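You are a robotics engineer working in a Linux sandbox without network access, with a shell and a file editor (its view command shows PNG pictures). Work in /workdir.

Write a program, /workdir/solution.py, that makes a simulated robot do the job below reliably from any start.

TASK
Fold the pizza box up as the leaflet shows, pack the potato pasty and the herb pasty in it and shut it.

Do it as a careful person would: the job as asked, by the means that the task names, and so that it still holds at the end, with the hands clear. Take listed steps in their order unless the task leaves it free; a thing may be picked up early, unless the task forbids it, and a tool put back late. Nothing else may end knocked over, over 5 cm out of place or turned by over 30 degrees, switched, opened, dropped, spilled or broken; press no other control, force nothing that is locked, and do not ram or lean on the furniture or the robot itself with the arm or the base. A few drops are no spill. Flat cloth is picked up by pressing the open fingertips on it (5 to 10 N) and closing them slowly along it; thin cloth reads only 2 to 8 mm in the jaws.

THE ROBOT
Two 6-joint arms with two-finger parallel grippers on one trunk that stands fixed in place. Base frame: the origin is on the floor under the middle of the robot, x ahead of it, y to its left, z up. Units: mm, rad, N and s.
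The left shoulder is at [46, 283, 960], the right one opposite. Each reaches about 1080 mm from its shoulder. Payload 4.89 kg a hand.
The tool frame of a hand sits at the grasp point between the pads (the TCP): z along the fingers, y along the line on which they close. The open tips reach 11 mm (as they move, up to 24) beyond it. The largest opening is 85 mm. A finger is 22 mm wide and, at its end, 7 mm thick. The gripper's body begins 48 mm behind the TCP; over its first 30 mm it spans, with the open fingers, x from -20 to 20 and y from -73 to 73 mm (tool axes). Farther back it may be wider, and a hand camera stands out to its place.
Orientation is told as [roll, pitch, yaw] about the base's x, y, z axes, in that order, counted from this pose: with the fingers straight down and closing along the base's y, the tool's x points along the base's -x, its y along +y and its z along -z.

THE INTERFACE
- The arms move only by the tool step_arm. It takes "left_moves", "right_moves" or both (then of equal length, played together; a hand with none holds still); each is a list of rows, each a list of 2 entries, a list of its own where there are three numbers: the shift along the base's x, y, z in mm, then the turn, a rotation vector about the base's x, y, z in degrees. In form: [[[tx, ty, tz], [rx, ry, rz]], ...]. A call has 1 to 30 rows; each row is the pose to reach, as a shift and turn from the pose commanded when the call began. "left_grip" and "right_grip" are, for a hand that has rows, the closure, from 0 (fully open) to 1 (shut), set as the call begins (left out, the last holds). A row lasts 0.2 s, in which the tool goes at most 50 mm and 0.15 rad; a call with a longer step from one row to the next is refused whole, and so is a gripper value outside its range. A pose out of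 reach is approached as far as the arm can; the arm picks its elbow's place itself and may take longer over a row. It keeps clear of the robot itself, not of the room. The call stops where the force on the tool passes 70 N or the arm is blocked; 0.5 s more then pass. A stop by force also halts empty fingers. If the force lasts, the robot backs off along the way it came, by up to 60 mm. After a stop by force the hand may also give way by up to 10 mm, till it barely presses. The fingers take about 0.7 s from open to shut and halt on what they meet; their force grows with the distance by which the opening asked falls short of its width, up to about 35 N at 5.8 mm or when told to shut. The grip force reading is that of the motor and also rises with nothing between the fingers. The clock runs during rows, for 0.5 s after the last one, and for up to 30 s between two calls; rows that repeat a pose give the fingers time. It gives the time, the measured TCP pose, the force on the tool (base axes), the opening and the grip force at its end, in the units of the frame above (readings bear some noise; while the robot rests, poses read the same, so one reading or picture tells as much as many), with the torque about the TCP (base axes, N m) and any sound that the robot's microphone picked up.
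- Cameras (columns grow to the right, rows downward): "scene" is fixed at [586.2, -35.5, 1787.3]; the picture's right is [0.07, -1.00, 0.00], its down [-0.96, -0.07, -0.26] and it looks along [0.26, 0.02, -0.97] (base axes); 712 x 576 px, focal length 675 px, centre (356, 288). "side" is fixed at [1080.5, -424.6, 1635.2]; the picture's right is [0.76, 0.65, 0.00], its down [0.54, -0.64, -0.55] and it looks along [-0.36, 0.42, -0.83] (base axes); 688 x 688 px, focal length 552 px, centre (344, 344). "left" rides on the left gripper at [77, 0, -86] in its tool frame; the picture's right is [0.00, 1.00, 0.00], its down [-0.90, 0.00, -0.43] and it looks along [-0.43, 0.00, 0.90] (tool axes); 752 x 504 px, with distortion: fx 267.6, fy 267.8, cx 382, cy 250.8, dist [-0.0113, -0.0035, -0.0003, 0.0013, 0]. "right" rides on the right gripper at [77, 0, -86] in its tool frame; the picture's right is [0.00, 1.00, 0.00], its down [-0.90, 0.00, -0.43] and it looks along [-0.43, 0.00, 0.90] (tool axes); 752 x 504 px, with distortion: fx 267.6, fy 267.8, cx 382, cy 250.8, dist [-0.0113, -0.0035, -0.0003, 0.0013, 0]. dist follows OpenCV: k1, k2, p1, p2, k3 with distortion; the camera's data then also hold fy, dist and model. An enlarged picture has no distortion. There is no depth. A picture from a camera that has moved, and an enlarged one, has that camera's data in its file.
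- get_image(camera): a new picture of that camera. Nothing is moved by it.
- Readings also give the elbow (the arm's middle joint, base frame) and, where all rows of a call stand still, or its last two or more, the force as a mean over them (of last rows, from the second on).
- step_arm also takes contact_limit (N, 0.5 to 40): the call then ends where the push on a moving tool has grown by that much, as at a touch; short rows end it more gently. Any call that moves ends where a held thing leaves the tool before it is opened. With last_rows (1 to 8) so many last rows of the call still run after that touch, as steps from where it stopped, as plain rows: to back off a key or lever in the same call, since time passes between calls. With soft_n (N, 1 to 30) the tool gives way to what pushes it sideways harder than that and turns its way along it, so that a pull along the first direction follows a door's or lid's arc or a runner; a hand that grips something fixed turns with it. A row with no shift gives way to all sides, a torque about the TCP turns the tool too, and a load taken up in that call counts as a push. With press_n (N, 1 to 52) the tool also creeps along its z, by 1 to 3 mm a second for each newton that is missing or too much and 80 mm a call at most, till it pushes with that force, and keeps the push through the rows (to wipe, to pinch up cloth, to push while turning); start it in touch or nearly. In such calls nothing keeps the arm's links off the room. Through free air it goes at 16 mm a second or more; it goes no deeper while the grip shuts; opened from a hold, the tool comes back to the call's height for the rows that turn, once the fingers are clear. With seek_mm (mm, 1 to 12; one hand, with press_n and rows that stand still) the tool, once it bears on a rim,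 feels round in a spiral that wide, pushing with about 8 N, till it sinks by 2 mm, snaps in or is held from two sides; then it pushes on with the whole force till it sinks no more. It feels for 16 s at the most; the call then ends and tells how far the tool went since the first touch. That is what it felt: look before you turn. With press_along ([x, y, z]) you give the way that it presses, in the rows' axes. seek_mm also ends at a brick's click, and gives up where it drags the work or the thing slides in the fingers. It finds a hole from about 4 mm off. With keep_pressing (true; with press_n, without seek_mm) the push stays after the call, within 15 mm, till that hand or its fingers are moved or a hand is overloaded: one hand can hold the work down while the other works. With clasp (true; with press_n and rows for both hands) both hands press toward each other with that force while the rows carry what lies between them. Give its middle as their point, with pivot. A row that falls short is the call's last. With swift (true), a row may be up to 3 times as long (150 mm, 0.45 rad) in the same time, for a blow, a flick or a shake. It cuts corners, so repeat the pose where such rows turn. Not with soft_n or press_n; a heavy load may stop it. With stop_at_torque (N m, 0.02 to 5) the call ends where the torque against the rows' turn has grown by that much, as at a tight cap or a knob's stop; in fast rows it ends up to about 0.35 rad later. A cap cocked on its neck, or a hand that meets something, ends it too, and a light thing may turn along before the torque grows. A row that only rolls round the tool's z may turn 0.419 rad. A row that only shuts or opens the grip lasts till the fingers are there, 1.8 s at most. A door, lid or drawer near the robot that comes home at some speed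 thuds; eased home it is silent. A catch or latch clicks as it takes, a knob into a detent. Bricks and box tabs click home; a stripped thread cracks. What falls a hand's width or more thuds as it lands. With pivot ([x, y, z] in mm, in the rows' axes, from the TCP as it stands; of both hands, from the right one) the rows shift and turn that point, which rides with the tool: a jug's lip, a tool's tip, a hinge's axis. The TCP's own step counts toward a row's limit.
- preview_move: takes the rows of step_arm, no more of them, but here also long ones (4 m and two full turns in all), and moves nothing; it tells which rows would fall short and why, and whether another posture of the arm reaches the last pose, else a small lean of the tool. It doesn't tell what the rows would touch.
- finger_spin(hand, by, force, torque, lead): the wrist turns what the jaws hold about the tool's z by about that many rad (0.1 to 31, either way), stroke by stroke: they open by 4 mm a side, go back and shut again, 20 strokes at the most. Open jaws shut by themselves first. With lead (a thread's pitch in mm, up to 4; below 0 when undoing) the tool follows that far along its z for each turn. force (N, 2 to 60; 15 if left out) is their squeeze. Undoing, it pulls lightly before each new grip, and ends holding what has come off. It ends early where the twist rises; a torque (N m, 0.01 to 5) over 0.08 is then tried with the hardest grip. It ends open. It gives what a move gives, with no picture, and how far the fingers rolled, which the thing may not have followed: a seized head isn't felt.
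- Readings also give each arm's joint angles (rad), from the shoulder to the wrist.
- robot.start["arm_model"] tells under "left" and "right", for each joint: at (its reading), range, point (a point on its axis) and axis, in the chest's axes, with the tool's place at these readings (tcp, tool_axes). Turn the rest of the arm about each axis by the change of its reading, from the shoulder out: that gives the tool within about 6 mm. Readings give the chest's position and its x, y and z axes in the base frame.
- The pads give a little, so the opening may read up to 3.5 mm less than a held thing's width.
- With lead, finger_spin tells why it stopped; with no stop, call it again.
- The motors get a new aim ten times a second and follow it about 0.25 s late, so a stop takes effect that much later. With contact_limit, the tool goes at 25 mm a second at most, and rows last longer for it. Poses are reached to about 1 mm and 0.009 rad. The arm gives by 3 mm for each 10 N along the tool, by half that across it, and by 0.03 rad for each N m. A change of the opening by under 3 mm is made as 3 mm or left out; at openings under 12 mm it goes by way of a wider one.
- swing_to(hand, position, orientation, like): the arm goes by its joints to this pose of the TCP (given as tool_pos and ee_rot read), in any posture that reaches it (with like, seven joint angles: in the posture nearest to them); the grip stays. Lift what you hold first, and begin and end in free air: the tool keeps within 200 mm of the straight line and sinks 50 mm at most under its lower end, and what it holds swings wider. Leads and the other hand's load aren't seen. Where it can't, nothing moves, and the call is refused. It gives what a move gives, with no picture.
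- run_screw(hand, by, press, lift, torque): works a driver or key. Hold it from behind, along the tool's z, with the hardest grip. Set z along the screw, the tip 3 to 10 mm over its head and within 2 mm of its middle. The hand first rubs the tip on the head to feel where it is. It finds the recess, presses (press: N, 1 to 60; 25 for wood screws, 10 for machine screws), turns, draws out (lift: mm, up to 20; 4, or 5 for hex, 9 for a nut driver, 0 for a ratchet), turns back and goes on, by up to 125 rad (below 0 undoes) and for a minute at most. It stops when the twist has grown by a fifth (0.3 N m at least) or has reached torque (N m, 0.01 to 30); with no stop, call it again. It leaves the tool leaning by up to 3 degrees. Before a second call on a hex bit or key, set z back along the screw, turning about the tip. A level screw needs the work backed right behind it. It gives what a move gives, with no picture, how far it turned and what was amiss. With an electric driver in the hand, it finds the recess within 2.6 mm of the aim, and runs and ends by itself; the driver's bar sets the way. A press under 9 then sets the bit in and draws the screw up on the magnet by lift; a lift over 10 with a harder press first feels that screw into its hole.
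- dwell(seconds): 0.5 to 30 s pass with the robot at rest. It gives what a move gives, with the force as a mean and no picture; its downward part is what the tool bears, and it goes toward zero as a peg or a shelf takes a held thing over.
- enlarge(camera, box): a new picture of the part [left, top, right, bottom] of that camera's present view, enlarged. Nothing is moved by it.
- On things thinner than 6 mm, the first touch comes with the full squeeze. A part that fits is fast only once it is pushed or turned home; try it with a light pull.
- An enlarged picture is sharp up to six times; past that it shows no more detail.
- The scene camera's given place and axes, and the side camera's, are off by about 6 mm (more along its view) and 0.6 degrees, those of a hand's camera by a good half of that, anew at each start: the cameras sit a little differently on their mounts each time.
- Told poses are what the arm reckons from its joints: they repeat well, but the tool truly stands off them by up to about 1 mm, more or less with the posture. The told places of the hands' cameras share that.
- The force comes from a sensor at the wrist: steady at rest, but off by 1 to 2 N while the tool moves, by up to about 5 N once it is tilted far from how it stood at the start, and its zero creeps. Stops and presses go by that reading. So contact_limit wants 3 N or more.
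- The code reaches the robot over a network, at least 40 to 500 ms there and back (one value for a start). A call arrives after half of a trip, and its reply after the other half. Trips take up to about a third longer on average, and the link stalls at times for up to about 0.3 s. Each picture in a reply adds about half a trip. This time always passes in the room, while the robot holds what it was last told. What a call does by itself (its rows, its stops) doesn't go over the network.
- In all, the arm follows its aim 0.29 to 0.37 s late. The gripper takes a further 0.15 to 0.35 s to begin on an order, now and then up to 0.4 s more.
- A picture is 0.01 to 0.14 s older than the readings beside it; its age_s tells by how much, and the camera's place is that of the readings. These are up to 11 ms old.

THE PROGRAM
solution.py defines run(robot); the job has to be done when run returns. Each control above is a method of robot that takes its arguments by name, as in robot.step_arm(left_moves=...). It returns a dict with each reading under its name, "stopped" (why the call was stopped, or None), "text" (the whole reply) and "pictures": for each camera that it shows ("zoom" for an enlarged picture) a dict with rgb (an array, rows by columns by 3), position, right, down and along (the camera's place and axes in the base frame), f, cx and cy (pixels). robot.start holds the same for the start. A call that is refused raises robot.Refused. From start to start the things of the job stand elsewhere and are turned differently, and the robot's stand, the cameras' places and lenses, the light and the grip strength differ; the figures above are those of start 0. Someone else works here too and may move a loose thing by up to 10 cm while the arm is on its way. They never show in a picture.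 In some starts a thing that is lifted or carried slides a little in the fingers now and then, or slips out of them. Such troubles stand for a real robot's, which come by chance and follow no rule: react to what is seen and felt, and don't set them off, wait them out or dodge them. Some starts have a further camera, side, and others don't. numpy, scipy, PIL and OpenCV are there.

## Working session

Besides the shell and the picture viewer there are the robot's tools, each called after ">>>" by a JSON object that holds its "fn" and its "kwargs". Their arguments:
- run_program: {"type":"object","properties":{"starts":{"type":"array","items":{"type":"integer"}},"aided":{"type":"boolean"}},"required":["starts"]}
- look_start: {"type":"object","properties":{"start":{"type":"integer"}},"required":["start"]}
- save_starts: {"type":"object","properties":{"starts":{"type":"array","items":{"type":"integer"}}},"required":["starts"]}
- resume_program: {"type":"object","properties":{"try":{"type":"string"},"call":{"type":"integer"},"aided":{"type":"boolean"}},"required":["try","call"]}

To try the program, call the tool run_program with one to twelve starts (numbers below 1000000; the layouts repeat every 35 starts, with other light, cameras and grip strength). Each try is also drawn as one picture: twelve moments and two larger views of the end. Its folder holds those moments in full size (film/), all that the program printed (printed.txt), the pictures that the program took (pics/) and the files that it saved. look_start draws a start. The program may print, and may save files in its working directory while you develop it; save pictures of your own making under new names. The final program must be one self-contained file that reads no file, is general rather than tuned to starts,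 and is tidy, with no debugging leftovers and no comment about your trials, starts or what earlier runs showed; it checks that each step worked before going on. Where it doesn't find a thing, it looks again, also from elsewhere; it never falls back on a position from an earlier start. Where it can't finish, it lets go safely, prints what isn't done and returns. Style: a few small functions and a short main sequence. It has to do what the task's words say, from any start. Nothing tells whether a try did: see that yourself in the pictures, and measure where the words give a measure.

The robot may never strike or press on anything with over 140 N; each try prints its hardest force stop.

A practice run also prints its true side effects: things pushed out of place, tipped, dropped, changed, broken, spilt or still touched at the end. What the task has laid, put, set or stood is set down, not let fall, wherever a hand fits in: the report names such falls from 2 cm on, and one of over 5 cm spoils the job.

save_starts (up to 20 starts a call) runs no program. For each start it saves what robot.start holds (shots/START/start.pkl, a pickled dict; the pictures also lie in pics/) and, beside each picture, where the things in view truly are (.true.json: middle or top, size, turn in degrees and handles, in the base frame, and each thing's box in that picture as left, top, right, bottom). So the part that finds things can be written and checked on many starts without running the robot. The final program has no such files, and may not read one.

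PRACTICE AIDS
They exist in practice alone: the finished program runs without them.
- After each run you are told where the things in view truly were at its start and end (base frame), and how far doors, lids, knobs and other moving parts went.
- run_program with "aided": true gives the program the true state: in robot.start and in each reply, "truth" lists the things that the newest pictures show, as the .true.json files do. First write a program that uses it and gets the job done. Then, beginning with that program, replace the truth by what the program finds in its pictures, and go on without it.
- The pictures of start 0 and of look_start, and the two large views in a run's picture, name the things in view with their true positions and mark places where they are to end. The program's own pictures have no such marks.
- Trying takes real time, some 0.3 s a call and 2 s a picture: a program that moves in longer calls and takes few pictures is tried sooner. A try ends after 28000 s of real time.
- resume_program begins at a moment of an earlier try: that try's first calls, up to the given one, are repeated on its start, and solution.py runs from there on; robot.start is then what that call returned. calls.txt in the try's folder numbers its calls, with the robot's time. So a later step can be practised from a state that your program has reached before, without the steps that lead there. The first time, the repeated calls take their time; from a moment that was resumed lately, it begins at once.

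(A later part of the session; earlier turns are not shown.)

```bash
cd /workdir && cat dev/pack.py dev/main.py && cat mont.py
```

```text
# ---- Packing

GRIP, WIDE, LET_GO = 50.0, 76.0, 59.0
SOFT_HOLD, FIRM_HOLD = 1.0, 4.0
PLACES, BACK_PLACE = (12.0, -14.0), 50.0
CARRY_LOW, CARRY_HIGH = 42.0, 66.0
ASIDE = (-40, -380, 260), attitude()


def pasties_in(cell, picture, ground=BOARD):
    """The pasties in a picture, in the box's frame."""
    found = find_pasties(picture, TABLE_HEIGHT + ground + PASTY[2] / 2)
    dbg_pasties(cell, found)
    return [Frame(cell.frame.local(pasty.origin), (pasty.yaw - cell.frame.yaw + 90) % 180 - 90) for pasty in found]


def in_box(pasty):
    return np.abs(pasty.origin[:2]).max() < SIDE_U + 10


def astride(spot, height, rot, opening=GRIP):
    """TCP pose with the fingertips on both sides of a spot, their lowest corner at a height."""
    sag = np.abs(rot[2, :2]) @ [PAD_HALF_WIDTH, opening / 2 + PAD_THICK]
    return tip_at((spot[0], spot[1], height + sag), rot, opening=opening)


def grasp_spot(pasty, rot):
    """Where to aim the fingertips: leaning pads touch short of it."""
    return pasty.origin + 27 * rot[:, 2]


def outstretched(hand, point, lean, spin):
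    away = hand.away(point)
    return turn(z=np.degrees(np.arctan2(away[1], away[0]))) @ attitude(-lean, 0, spin)


def go_over(hand, spot):
    """Go to where the hand's camera looks nearly straight down on a spot, however far off."""
    point = np.array([spot[0], spot[1], 170.0])
    away = hand.away(point)
    reach = np.linalg.norm(away)
    place = point - max(0.0, 1 - 990 / reach) * away
    hand.travel(*[(place, outstretched(hand, point, min(lean_to_reach(reach), 36), spin)) for spin in (-20, -90)],
                opening=WIDE)


def search_pasty(cell):
    """The nearest pasty outside the box, by the scene camera or else by the right hand's."""
    hand = cell.right
    hand.travel(shifted(hand.target, (170 - hand.target[0][2]) * UP), ASIDE, opening=WIDE)
    for spot in (None, (120, -400), (250, -250), (120, -160), (150, -580), (-80, -220), (350, -450)):
        if spot:
            go_over(hand, spot)
        found = [p for p in pasties_in(cell, hand.picture() if spot else cell.picture("scene")) if not in_box(p)]
        if found:
            return min(found, key=lambda p: np.linalg.norm(hand.away(p.origin)))
    raise Trouble("a pasty was not found")


def grasp_attitude(hand, pasty):
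    """The most upright attitude, closing across the pasty, in which the hand reaches it; or None."""
    away = hand.away(pasty.origin)
    spare = 5 * away / np.linalg.norm(away)
    yaws = sorted((yaw for yaw in pasty.yaw + np.array([-180, 0, 180]) if abs(yaw) < 115),
                  key=lambda yaw: np.linalg.norm(turn_between(hand.target[1], attitude(spin=yaw))))
    rots = (turn(z=yaw) @ attitude(-lean) for lean in (0, 12, 24, 33) for yaw in yaws)
    return next((rot for rot in rots if hand.reaches(astride(grasp_spot(pasty, rot) + spare, 100, rot))), None)


def look_closely(hand, pasty):
    """Come down over a pasty, look by look; returns it (None if it is gone) and the attitude to take it in."""
    boxed = in_box(pasty)
    for height in (100, 60, 60, 60):
        rot = grasp_attitude(hand, pasty)
        if rot is None:
            go_over(hand, pasty.origin)
        else:
            hand.travel(astride(pasty.origin, height + 20 * boxed, rot), opening=WIDE)
        seen = [p for p in pasties_in(hand.cell, hand.picture(), CARD if boxed else BOARD) if in_box(p) == boxed]
        before, pasty = pasty, min(seen, key=lambda p: np.linalg.norm(pasty.local(p.origin)), default=None)
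        if pasty is None:
            break
        turned = (pasty.yaw - before.yaw + 90) % 180 - 90
        if height < 100 and np.linalg.norm(before.local(pasty.origin)[:2]) < 7 and abs(turned) < 6:
            return pasty, None if rot is None else turn(z=turned) @ rot
    return None, None


def draw_nearer(hand, pasty):
    """Hook a pasty that is too far off to be taken and draw it along the board."""
    away = hand.away(pasty.origin)
    across, by = pasty.axes[:, 1] * np.sign(pasty.axes[:, 1] @ away), np.clip(np.linalg.norm(away) - 880, 30, 75)
    behind = pasty.origin + (PASTY[1] / 2 + 27) * across
    poses = (astride(behind, BOARD + 3, outstretched(hand, behind, lean, -160), 0) for lean in (30, 40, 50, 58))
    start = next((pose for pose in poses if hand.reaches(shifted(pose, 4 * across + 35 * UP))), None)
    if start is None:
        raise Trouble("a pasty is out of reach")
    end = shifted(start, -(by + 20) * across)
    hand.travel(shifted(start, 110 * UP - 60 * across), shifted(start, 35 * UP), opening=0)
    hand.move(start, end, step=10)
    dbg('drawn', hand)
    hand.move(shifted(end, 10 * across), shifted(end, 100 * UP))
    go_over(hand, pasty.origin - by * across)
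    return Frame(pasty.origin - by * across, pasty.yaw)


def draw_clear(hand, pasty, rot):
    """Straddle a pasty from an end and draw it aside if the other one is in a finger's way; tells whether it was."""
    picture, outward = hand.picture(), hand.away(pasty.origin) @ pasty.axes[:, 0]

    def is_pastry(along, across):
        spots = pasty.point(level_grid((PAD_HALF_WIDTH, 3), 1.0) + [along, across, 0])
        return np.median(yellowness(colours_at(picture, hand.cell.frame.point(spots)))) > 0.505

    side = next((side for side in (1, -1) if is_pastry(0, 47 * side)), None)
    if side is None or in_box(pasty):
        return False
    end = min((-72, 72), key=lambda end: (is_pastry(end, 40 * side), end * outward))
    spots = pasty.point([(end, -2 * side, 0), (0, -2 * side, 0), (0, -30 * side, 0), (0, -27 * side, 0)])
    hand.move(astride(spots[0], 45, rot, LET_GO), opening=LET_GO)
    hand.move(*[astride(spot, BOARD + 4, rot, LET_GO) for spot in spots], step=10)
    dbg('drawn clear', hand)
    hand.rise(60)
    return True


def hold_for(hand, pasty):
    """How hard to grip a pasty: the herb one, the greener of the two, is light and dents easily."""
    crust = hand.cell.frame.point(pasty.point(level_grid((30, 14), 1.0)))
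    return SOFT_HOLD if np.median(warmth(colours_at(hand.picture(), crust))) < 0.127 else FIRM_HOLD


def grip_softly(hand, newtons):
    """Close a little further each time, until the jaws just hold so hard; their least stroke is 3 mm."""
    hand.move(*[hand.target] * 3, opening=PASTY[1] + 2)
    dbg('probed', hand, hand.read('grasp_force'), pic=False)
    if hand.read("grasp_force") > 3:
        return False
    for opening in PASTY[1] - np.arange(1.5, 5.2, 0.4):
        hand.move(*[hand.target] * 3, opening=opening, carrying=True)
        grips = []
        for _ in range(4):
            hand.cell.wait(0.5)
            grips.append(hand.read("grasp_force"))
        dbg('gripped', hand, round(opening, 1), round(np.mean(grips), 2), pic=False)
        if np.mean(grips) > newtons:
            return True
        hand.move(*[hand.target] * 2, opening=min(hand.read("gripper_width"), PASTY[1]) + 3)
    return False


def take(hand, pasty, rot):
    """Grip a pasty softly, just above whatever it lies on, and lift it a little."""
    wide, highest = (LET_GO + 2, CARD + 5) if in_box(pasty) else (WIDE, BOARD + 5)

    def at(height, opening=wide):
        return astride(grasp_spot(pasty, rot), height, rot, opening)

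    hold = hold_for(hand, pasty)
    hand.move(at(58), at(40), opening=wide)
    hand.feel(-46 * UP, "what the pasty lies on", step=3)
    ground = hand.target[0][2] - at(0)[0][2]
    dbg('felt', hand, round(ground, 1), pic=False)
    if ground < highest:
        hand.move(at(ground + 2, GRIP))
        lift = at(ground + 6, GRIP), at(CARRY_LOW, GRIP)
        if grip_softly(hand, hold) and not hand.move(*lift, step=12, carrying=True):
            return True
        hand.move(*[hand.target] * 2, opening=wide)
    hand.move(at(100))
    return False


def offset_in_hand(hand):
    """How far along u the held pasty sits off the middle of the jaws."""
    frame, (place, rot) = hand.cell.frame, hand.pose
    middle = place + tip_depth(GRIP) * rot[:, 2] + (PASTY[2] / 2 - 3 - PAD_HALF_WIDTH * abs(rot[2, 0])) * UP
    held = measure_pasty(hand.picture(), Frame(frame.point(middle), frame.yaw))
    dbg_pasties(hand.cell, [held] if held else [])
    if held is None or abs(held.yaw - frame.yaw) > 10:
        return -16 * rot[0, 2]
    return np.clip(frame.local(held.origin)[0] - middle[0], -30, 30)


def put(hand, v):
    """Carry the pasty low to the box and set it down on the floor, unless it slips out on the way."""
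    (u_from, v_from, _), grasp = hand.target
    rot = attitude(-np.degrees(np.arcsin(abs(grasp[2, 0]))))
    path = [shifted(hand.target, min(0, -175 - v_from) * V), astride((0, -175), CARRY_LOW, rot),
            astride((0, -155), CARRY_HIGH, rot)]
    if max(abs(u_from), abs(v_from)) < 150:
        path = [shifted(hand.target, (CARRY_HIGH - CARRY_LOW) * UP)]
    lost = hand.move(*path, astride((0, -40), CARRY_HIGH, rot), step=30, carrying=True)
    if not lost:
        spot = (-offset_in_hand(hand), v)
        lost = hand.move(astride(spot, CARRY_HIGH, rot), astride(spot, 14, rot), step=15, carrying=True)
    if not lost:
        hand.shift(-13 * UP, contact_limit=3, step=2, carrying=True)
    dbg('set', hand, lost, hand.target[0], hand.read('grasp_force'), pic=False)
    hand.move(*[shifted(hand.target, UP)] * 3, opening=LET_GO)
    hand.rise(90)


def look_into_box(hand):
    """The pasties that lie in the box, the foremost first."""
    hand.travel(shifted(hand.target, (150 - hand.target[0][2]) * UP), ((20, 0, 150), attitude()), opening=85)
    return sorted(filter(in_box, pasties_in(hand.cell, hand.picture(), CARD)), key=lambda p: p.origin[1])


def pack_pasty(cell, number):
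    """Bring one more pasty to its place on the box's floor; returns where it is seen to lie."""
    hand, v, pasty = cell.right, PLACES[number], None
    for _ in range(8):
        pasty, rot = look_closely(hand, pasty or search_pasty(cell))
        if pasty and rot is None:
            pasty = draw_nearer(hand, pasty)
        elif pasty and not draw_clear(hand, pasty, rot) and take(hand, pasty, rot):
            put(hand, v)
            packed = look_into_box(hand)
            pasty = packed[0] if len(packed) > number else None
            if pasty and np.all(np.abs([pasty.origin[0], pasty.origin[1] - v, pasty.yaw]) < [17, 14, 20]):
                return pasty
    raise Trouble("a pasty could not be packed")


def push_back(hand, pasty):
    """Push the first pasty to the back of the box, to make room for the second."""
    start, end = (tip_at((pasty.origin[0], v - PASTY[1] / 2, CARD + 3), attitude(), V)
                  for v in (pasty.origin[1] - 14, BACK_PLACE))
    hand.travel(shifted(start, 70 * UP), opening=0)
    hand.move(shifted(start, 25 * UP))
    hand.move(start, end, shifted(end, -6 * V), step=10)
    hand.rise()


def pack(cell):
    """The right hand packs both pasties while the left one steadies the box by a side wall."""
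    left = cell.left
    steady = tip_at((SIDE_U, 66, WALL + 14), attitude(12, 30, -135))
    cell.right.travel(shifted(cell.right.target, [0, -80, 30]), ASIDE)
    left.travel(shifted(left.target, 90 * UP), shifted(steady, [0, 0, 130]), opening=0)
    left.move(steady)
    left.press(12, "the side wall's top")
    dbg('steady', left, cam='side')
    push_back(cell.right, pack_pasty(cell, 0))
    pack_pasty(cell, 1)
    left.rise(150)




# ---- The job

def let_go(cell):
    """Set down a pasty that is still held, and take both hands clear."""
    for hand in (cell.right, cell.left):
        hand.sync()
        if hand.read("grasp_force") > 2 and hand.read("gripper_width") > PASTY[1] - 10:
            hand.touches(-80 * UP, step=3)
        if hand.read("gripper_width") > 5:
            hand.move(*[hand.target] * 3, opening=min(FULL_OPEN, hand.read("gripper_width") + 10))
        hand.rise(100)
    park(cell)


def run(robot):
    cell = Cell(robot)
    to_do = [place_blank, fold_walls, fold_front, raise_back, fold_lid, pack, shut_lid, push_onto_table, park]
    try:
        while to_do:
            to_do[0](cell)
            to_do.pop(0)
        print("The box is folded, packed and shut.")
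    except (Trouble, robot.Refused) as trouble:
        dbg_trace(trouble)
        print(f"Stopped, as {trouble}. Not done:", ", ".join(step.__name__.replace("_", " ") for step in to_do))
        with contextlib.suppress(Trouble, robot.Refused):
            let_go(cell)
import sys,glob
from PIL import Image,ImageDraw
# usage: mont.py out cols width files...
out,cols,w=sys.argv[1],int(sys.argv[2]),int(sys.argv[3]); fs=sys.argv[4:]
ims=[Image.open(f).convert('RGB') for f in fs]; ims=[i.resize((w,int(i.height*w/i.width)),Image.LANCZOS) for i in ims]
h=max(i.height for i in ims); W=Image.new('RGB',(cols*w,-(-len(ims)//cols)*h))
for k,i in enumerate(ims):
    ImageDraw.Draw(i).text((3,3),fs[k].split('/')[-1][:-4],fill=(255,255,0)); W.paste(i,(k%cols*w,k//cols*h))
W.save(out)
```

```bash
cd /workdir && P=runs/064_start148/pics && python3 mont.py /tmp/s148.png 4 470 $P/217_scene.png $P/225_right.png $P/244_right.png $P/250_right.png $P/253_scene.png $P/261_right.png $P/274_right.png $P/280_right.png $P/286_scene.png $P/295_right.png $P/304_right.png $P/336_right.png && sed -n 195,245p runs/064_start148/calls.txt
```

```text
195 417.4 s dwell
196 418.6 s dwell
197 419.8 s dwell
198 421.0 s step_arm
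199 422.4 s step_arm
200 423.6 s dwell
201 424.8 s dwell
202 426.0 s dwell
203 427.2 s dwell
204 428.8 s step_arm
205 433.9 s step_arm
206 434.1 s get_image
207 436.6 s step_arm
208 439.1 s step_arm
209 440.5 s step_arm
210 441.7 s step_arm
211 442.9 s step_arm
212 443.1 s get_image
213 446.0 s step_arm
214 446.1 s get_image
215 446.8 s preview_move
216 448.8 s step_arm
217 449.0 s get_image
218 449.6 s preview_move
219 450.8 s step_arm
220 451.0 s get_image
221 451.6 s get_image
222 451.9 s get_image
223 453.2 s step_arm
224 456.4 s step_arm
225 457.5 s step_arm
226 459.5 s step_arm
227 460.9 s step_arm
228 462.1 s dwell
229 463.3 s dwell
230 464.5 s dwell
231 465.7 s dwell
232 467.5 s step_arm
233 471.7 s step_arm
234 471.9 s get_image
235 474.5 s step_arm
236 476.8 s step_arm
237 478.2 s step_arm
238 479.5 s step_arm
239 481.3 s step_arm
240 481.5 s get_image
241 483.6 s step_arm
242 484.7 s step_arm
243 487.5 s step_arm
244 488.9 s step_arm
245 492.0 s step_arm
```

View /tmp/s148.png

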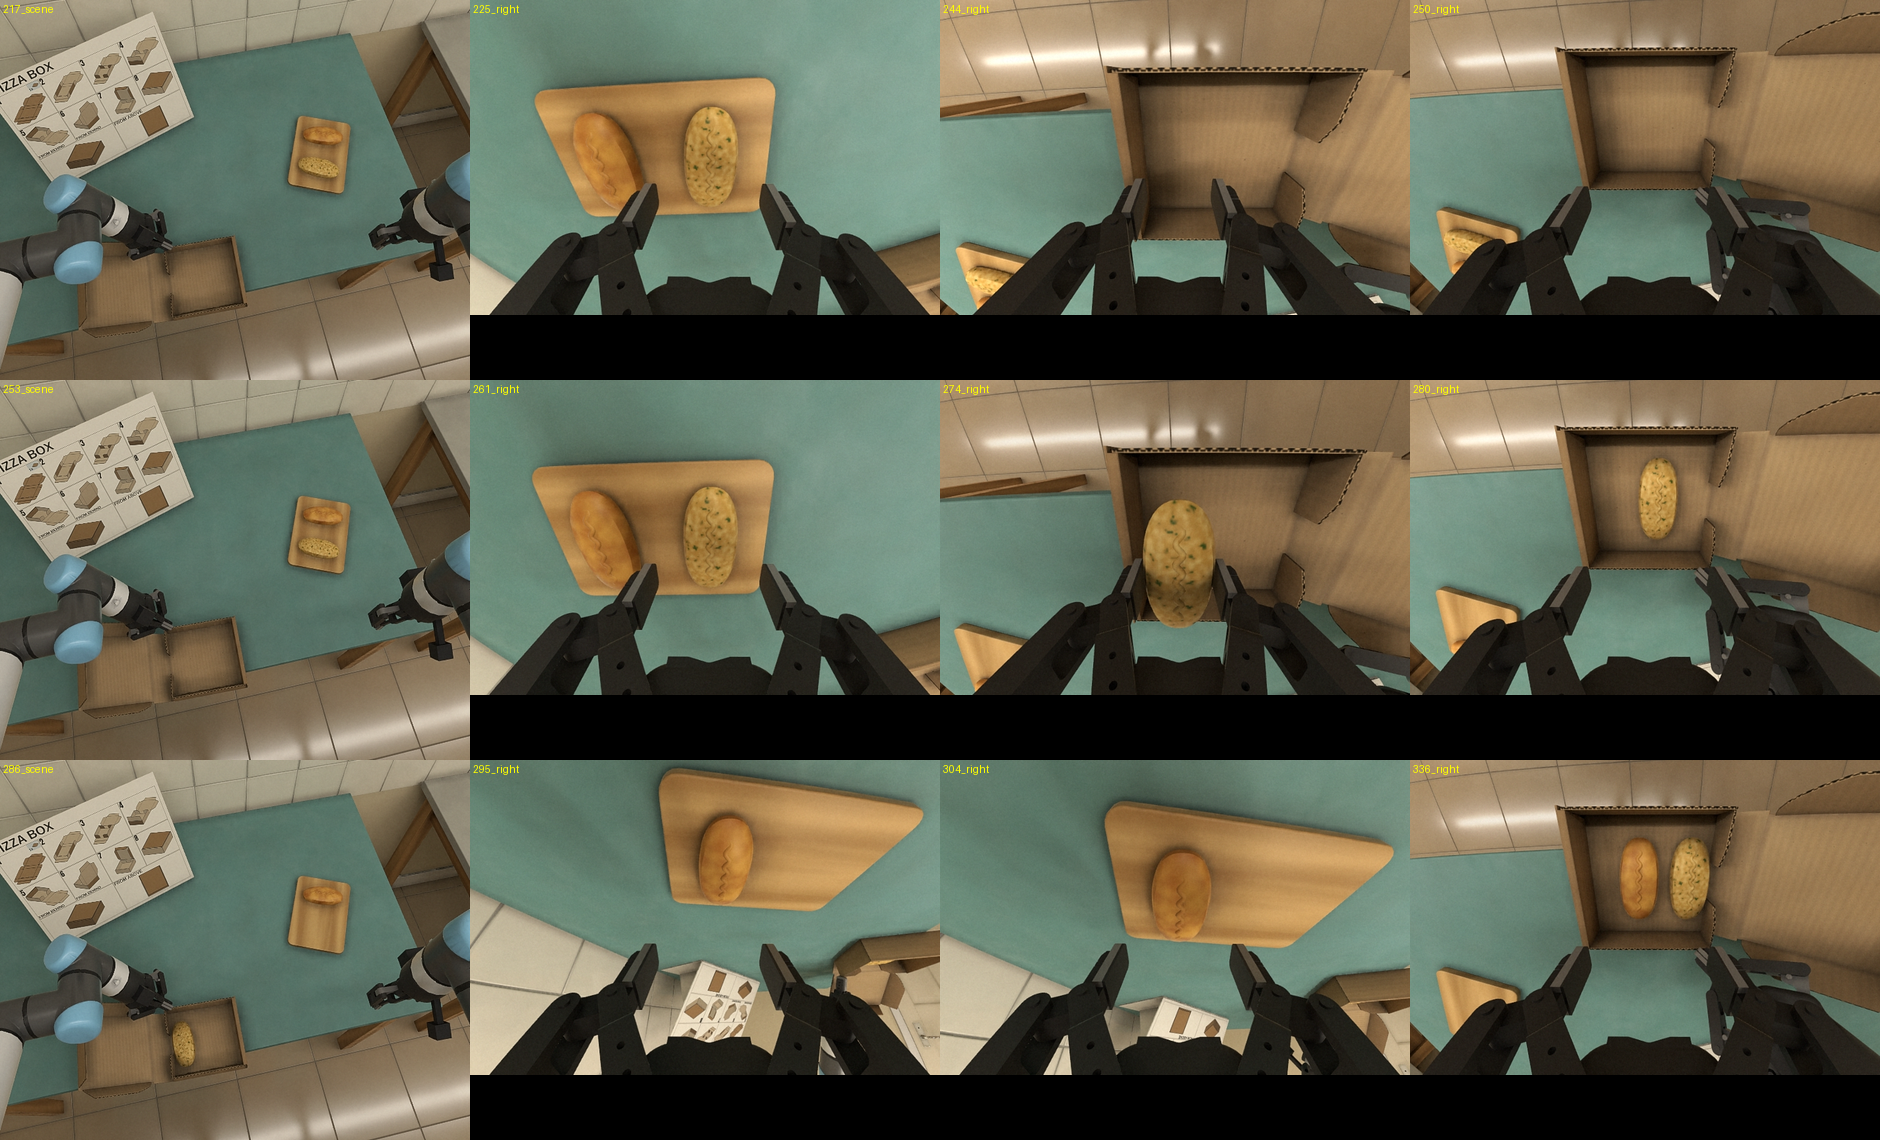

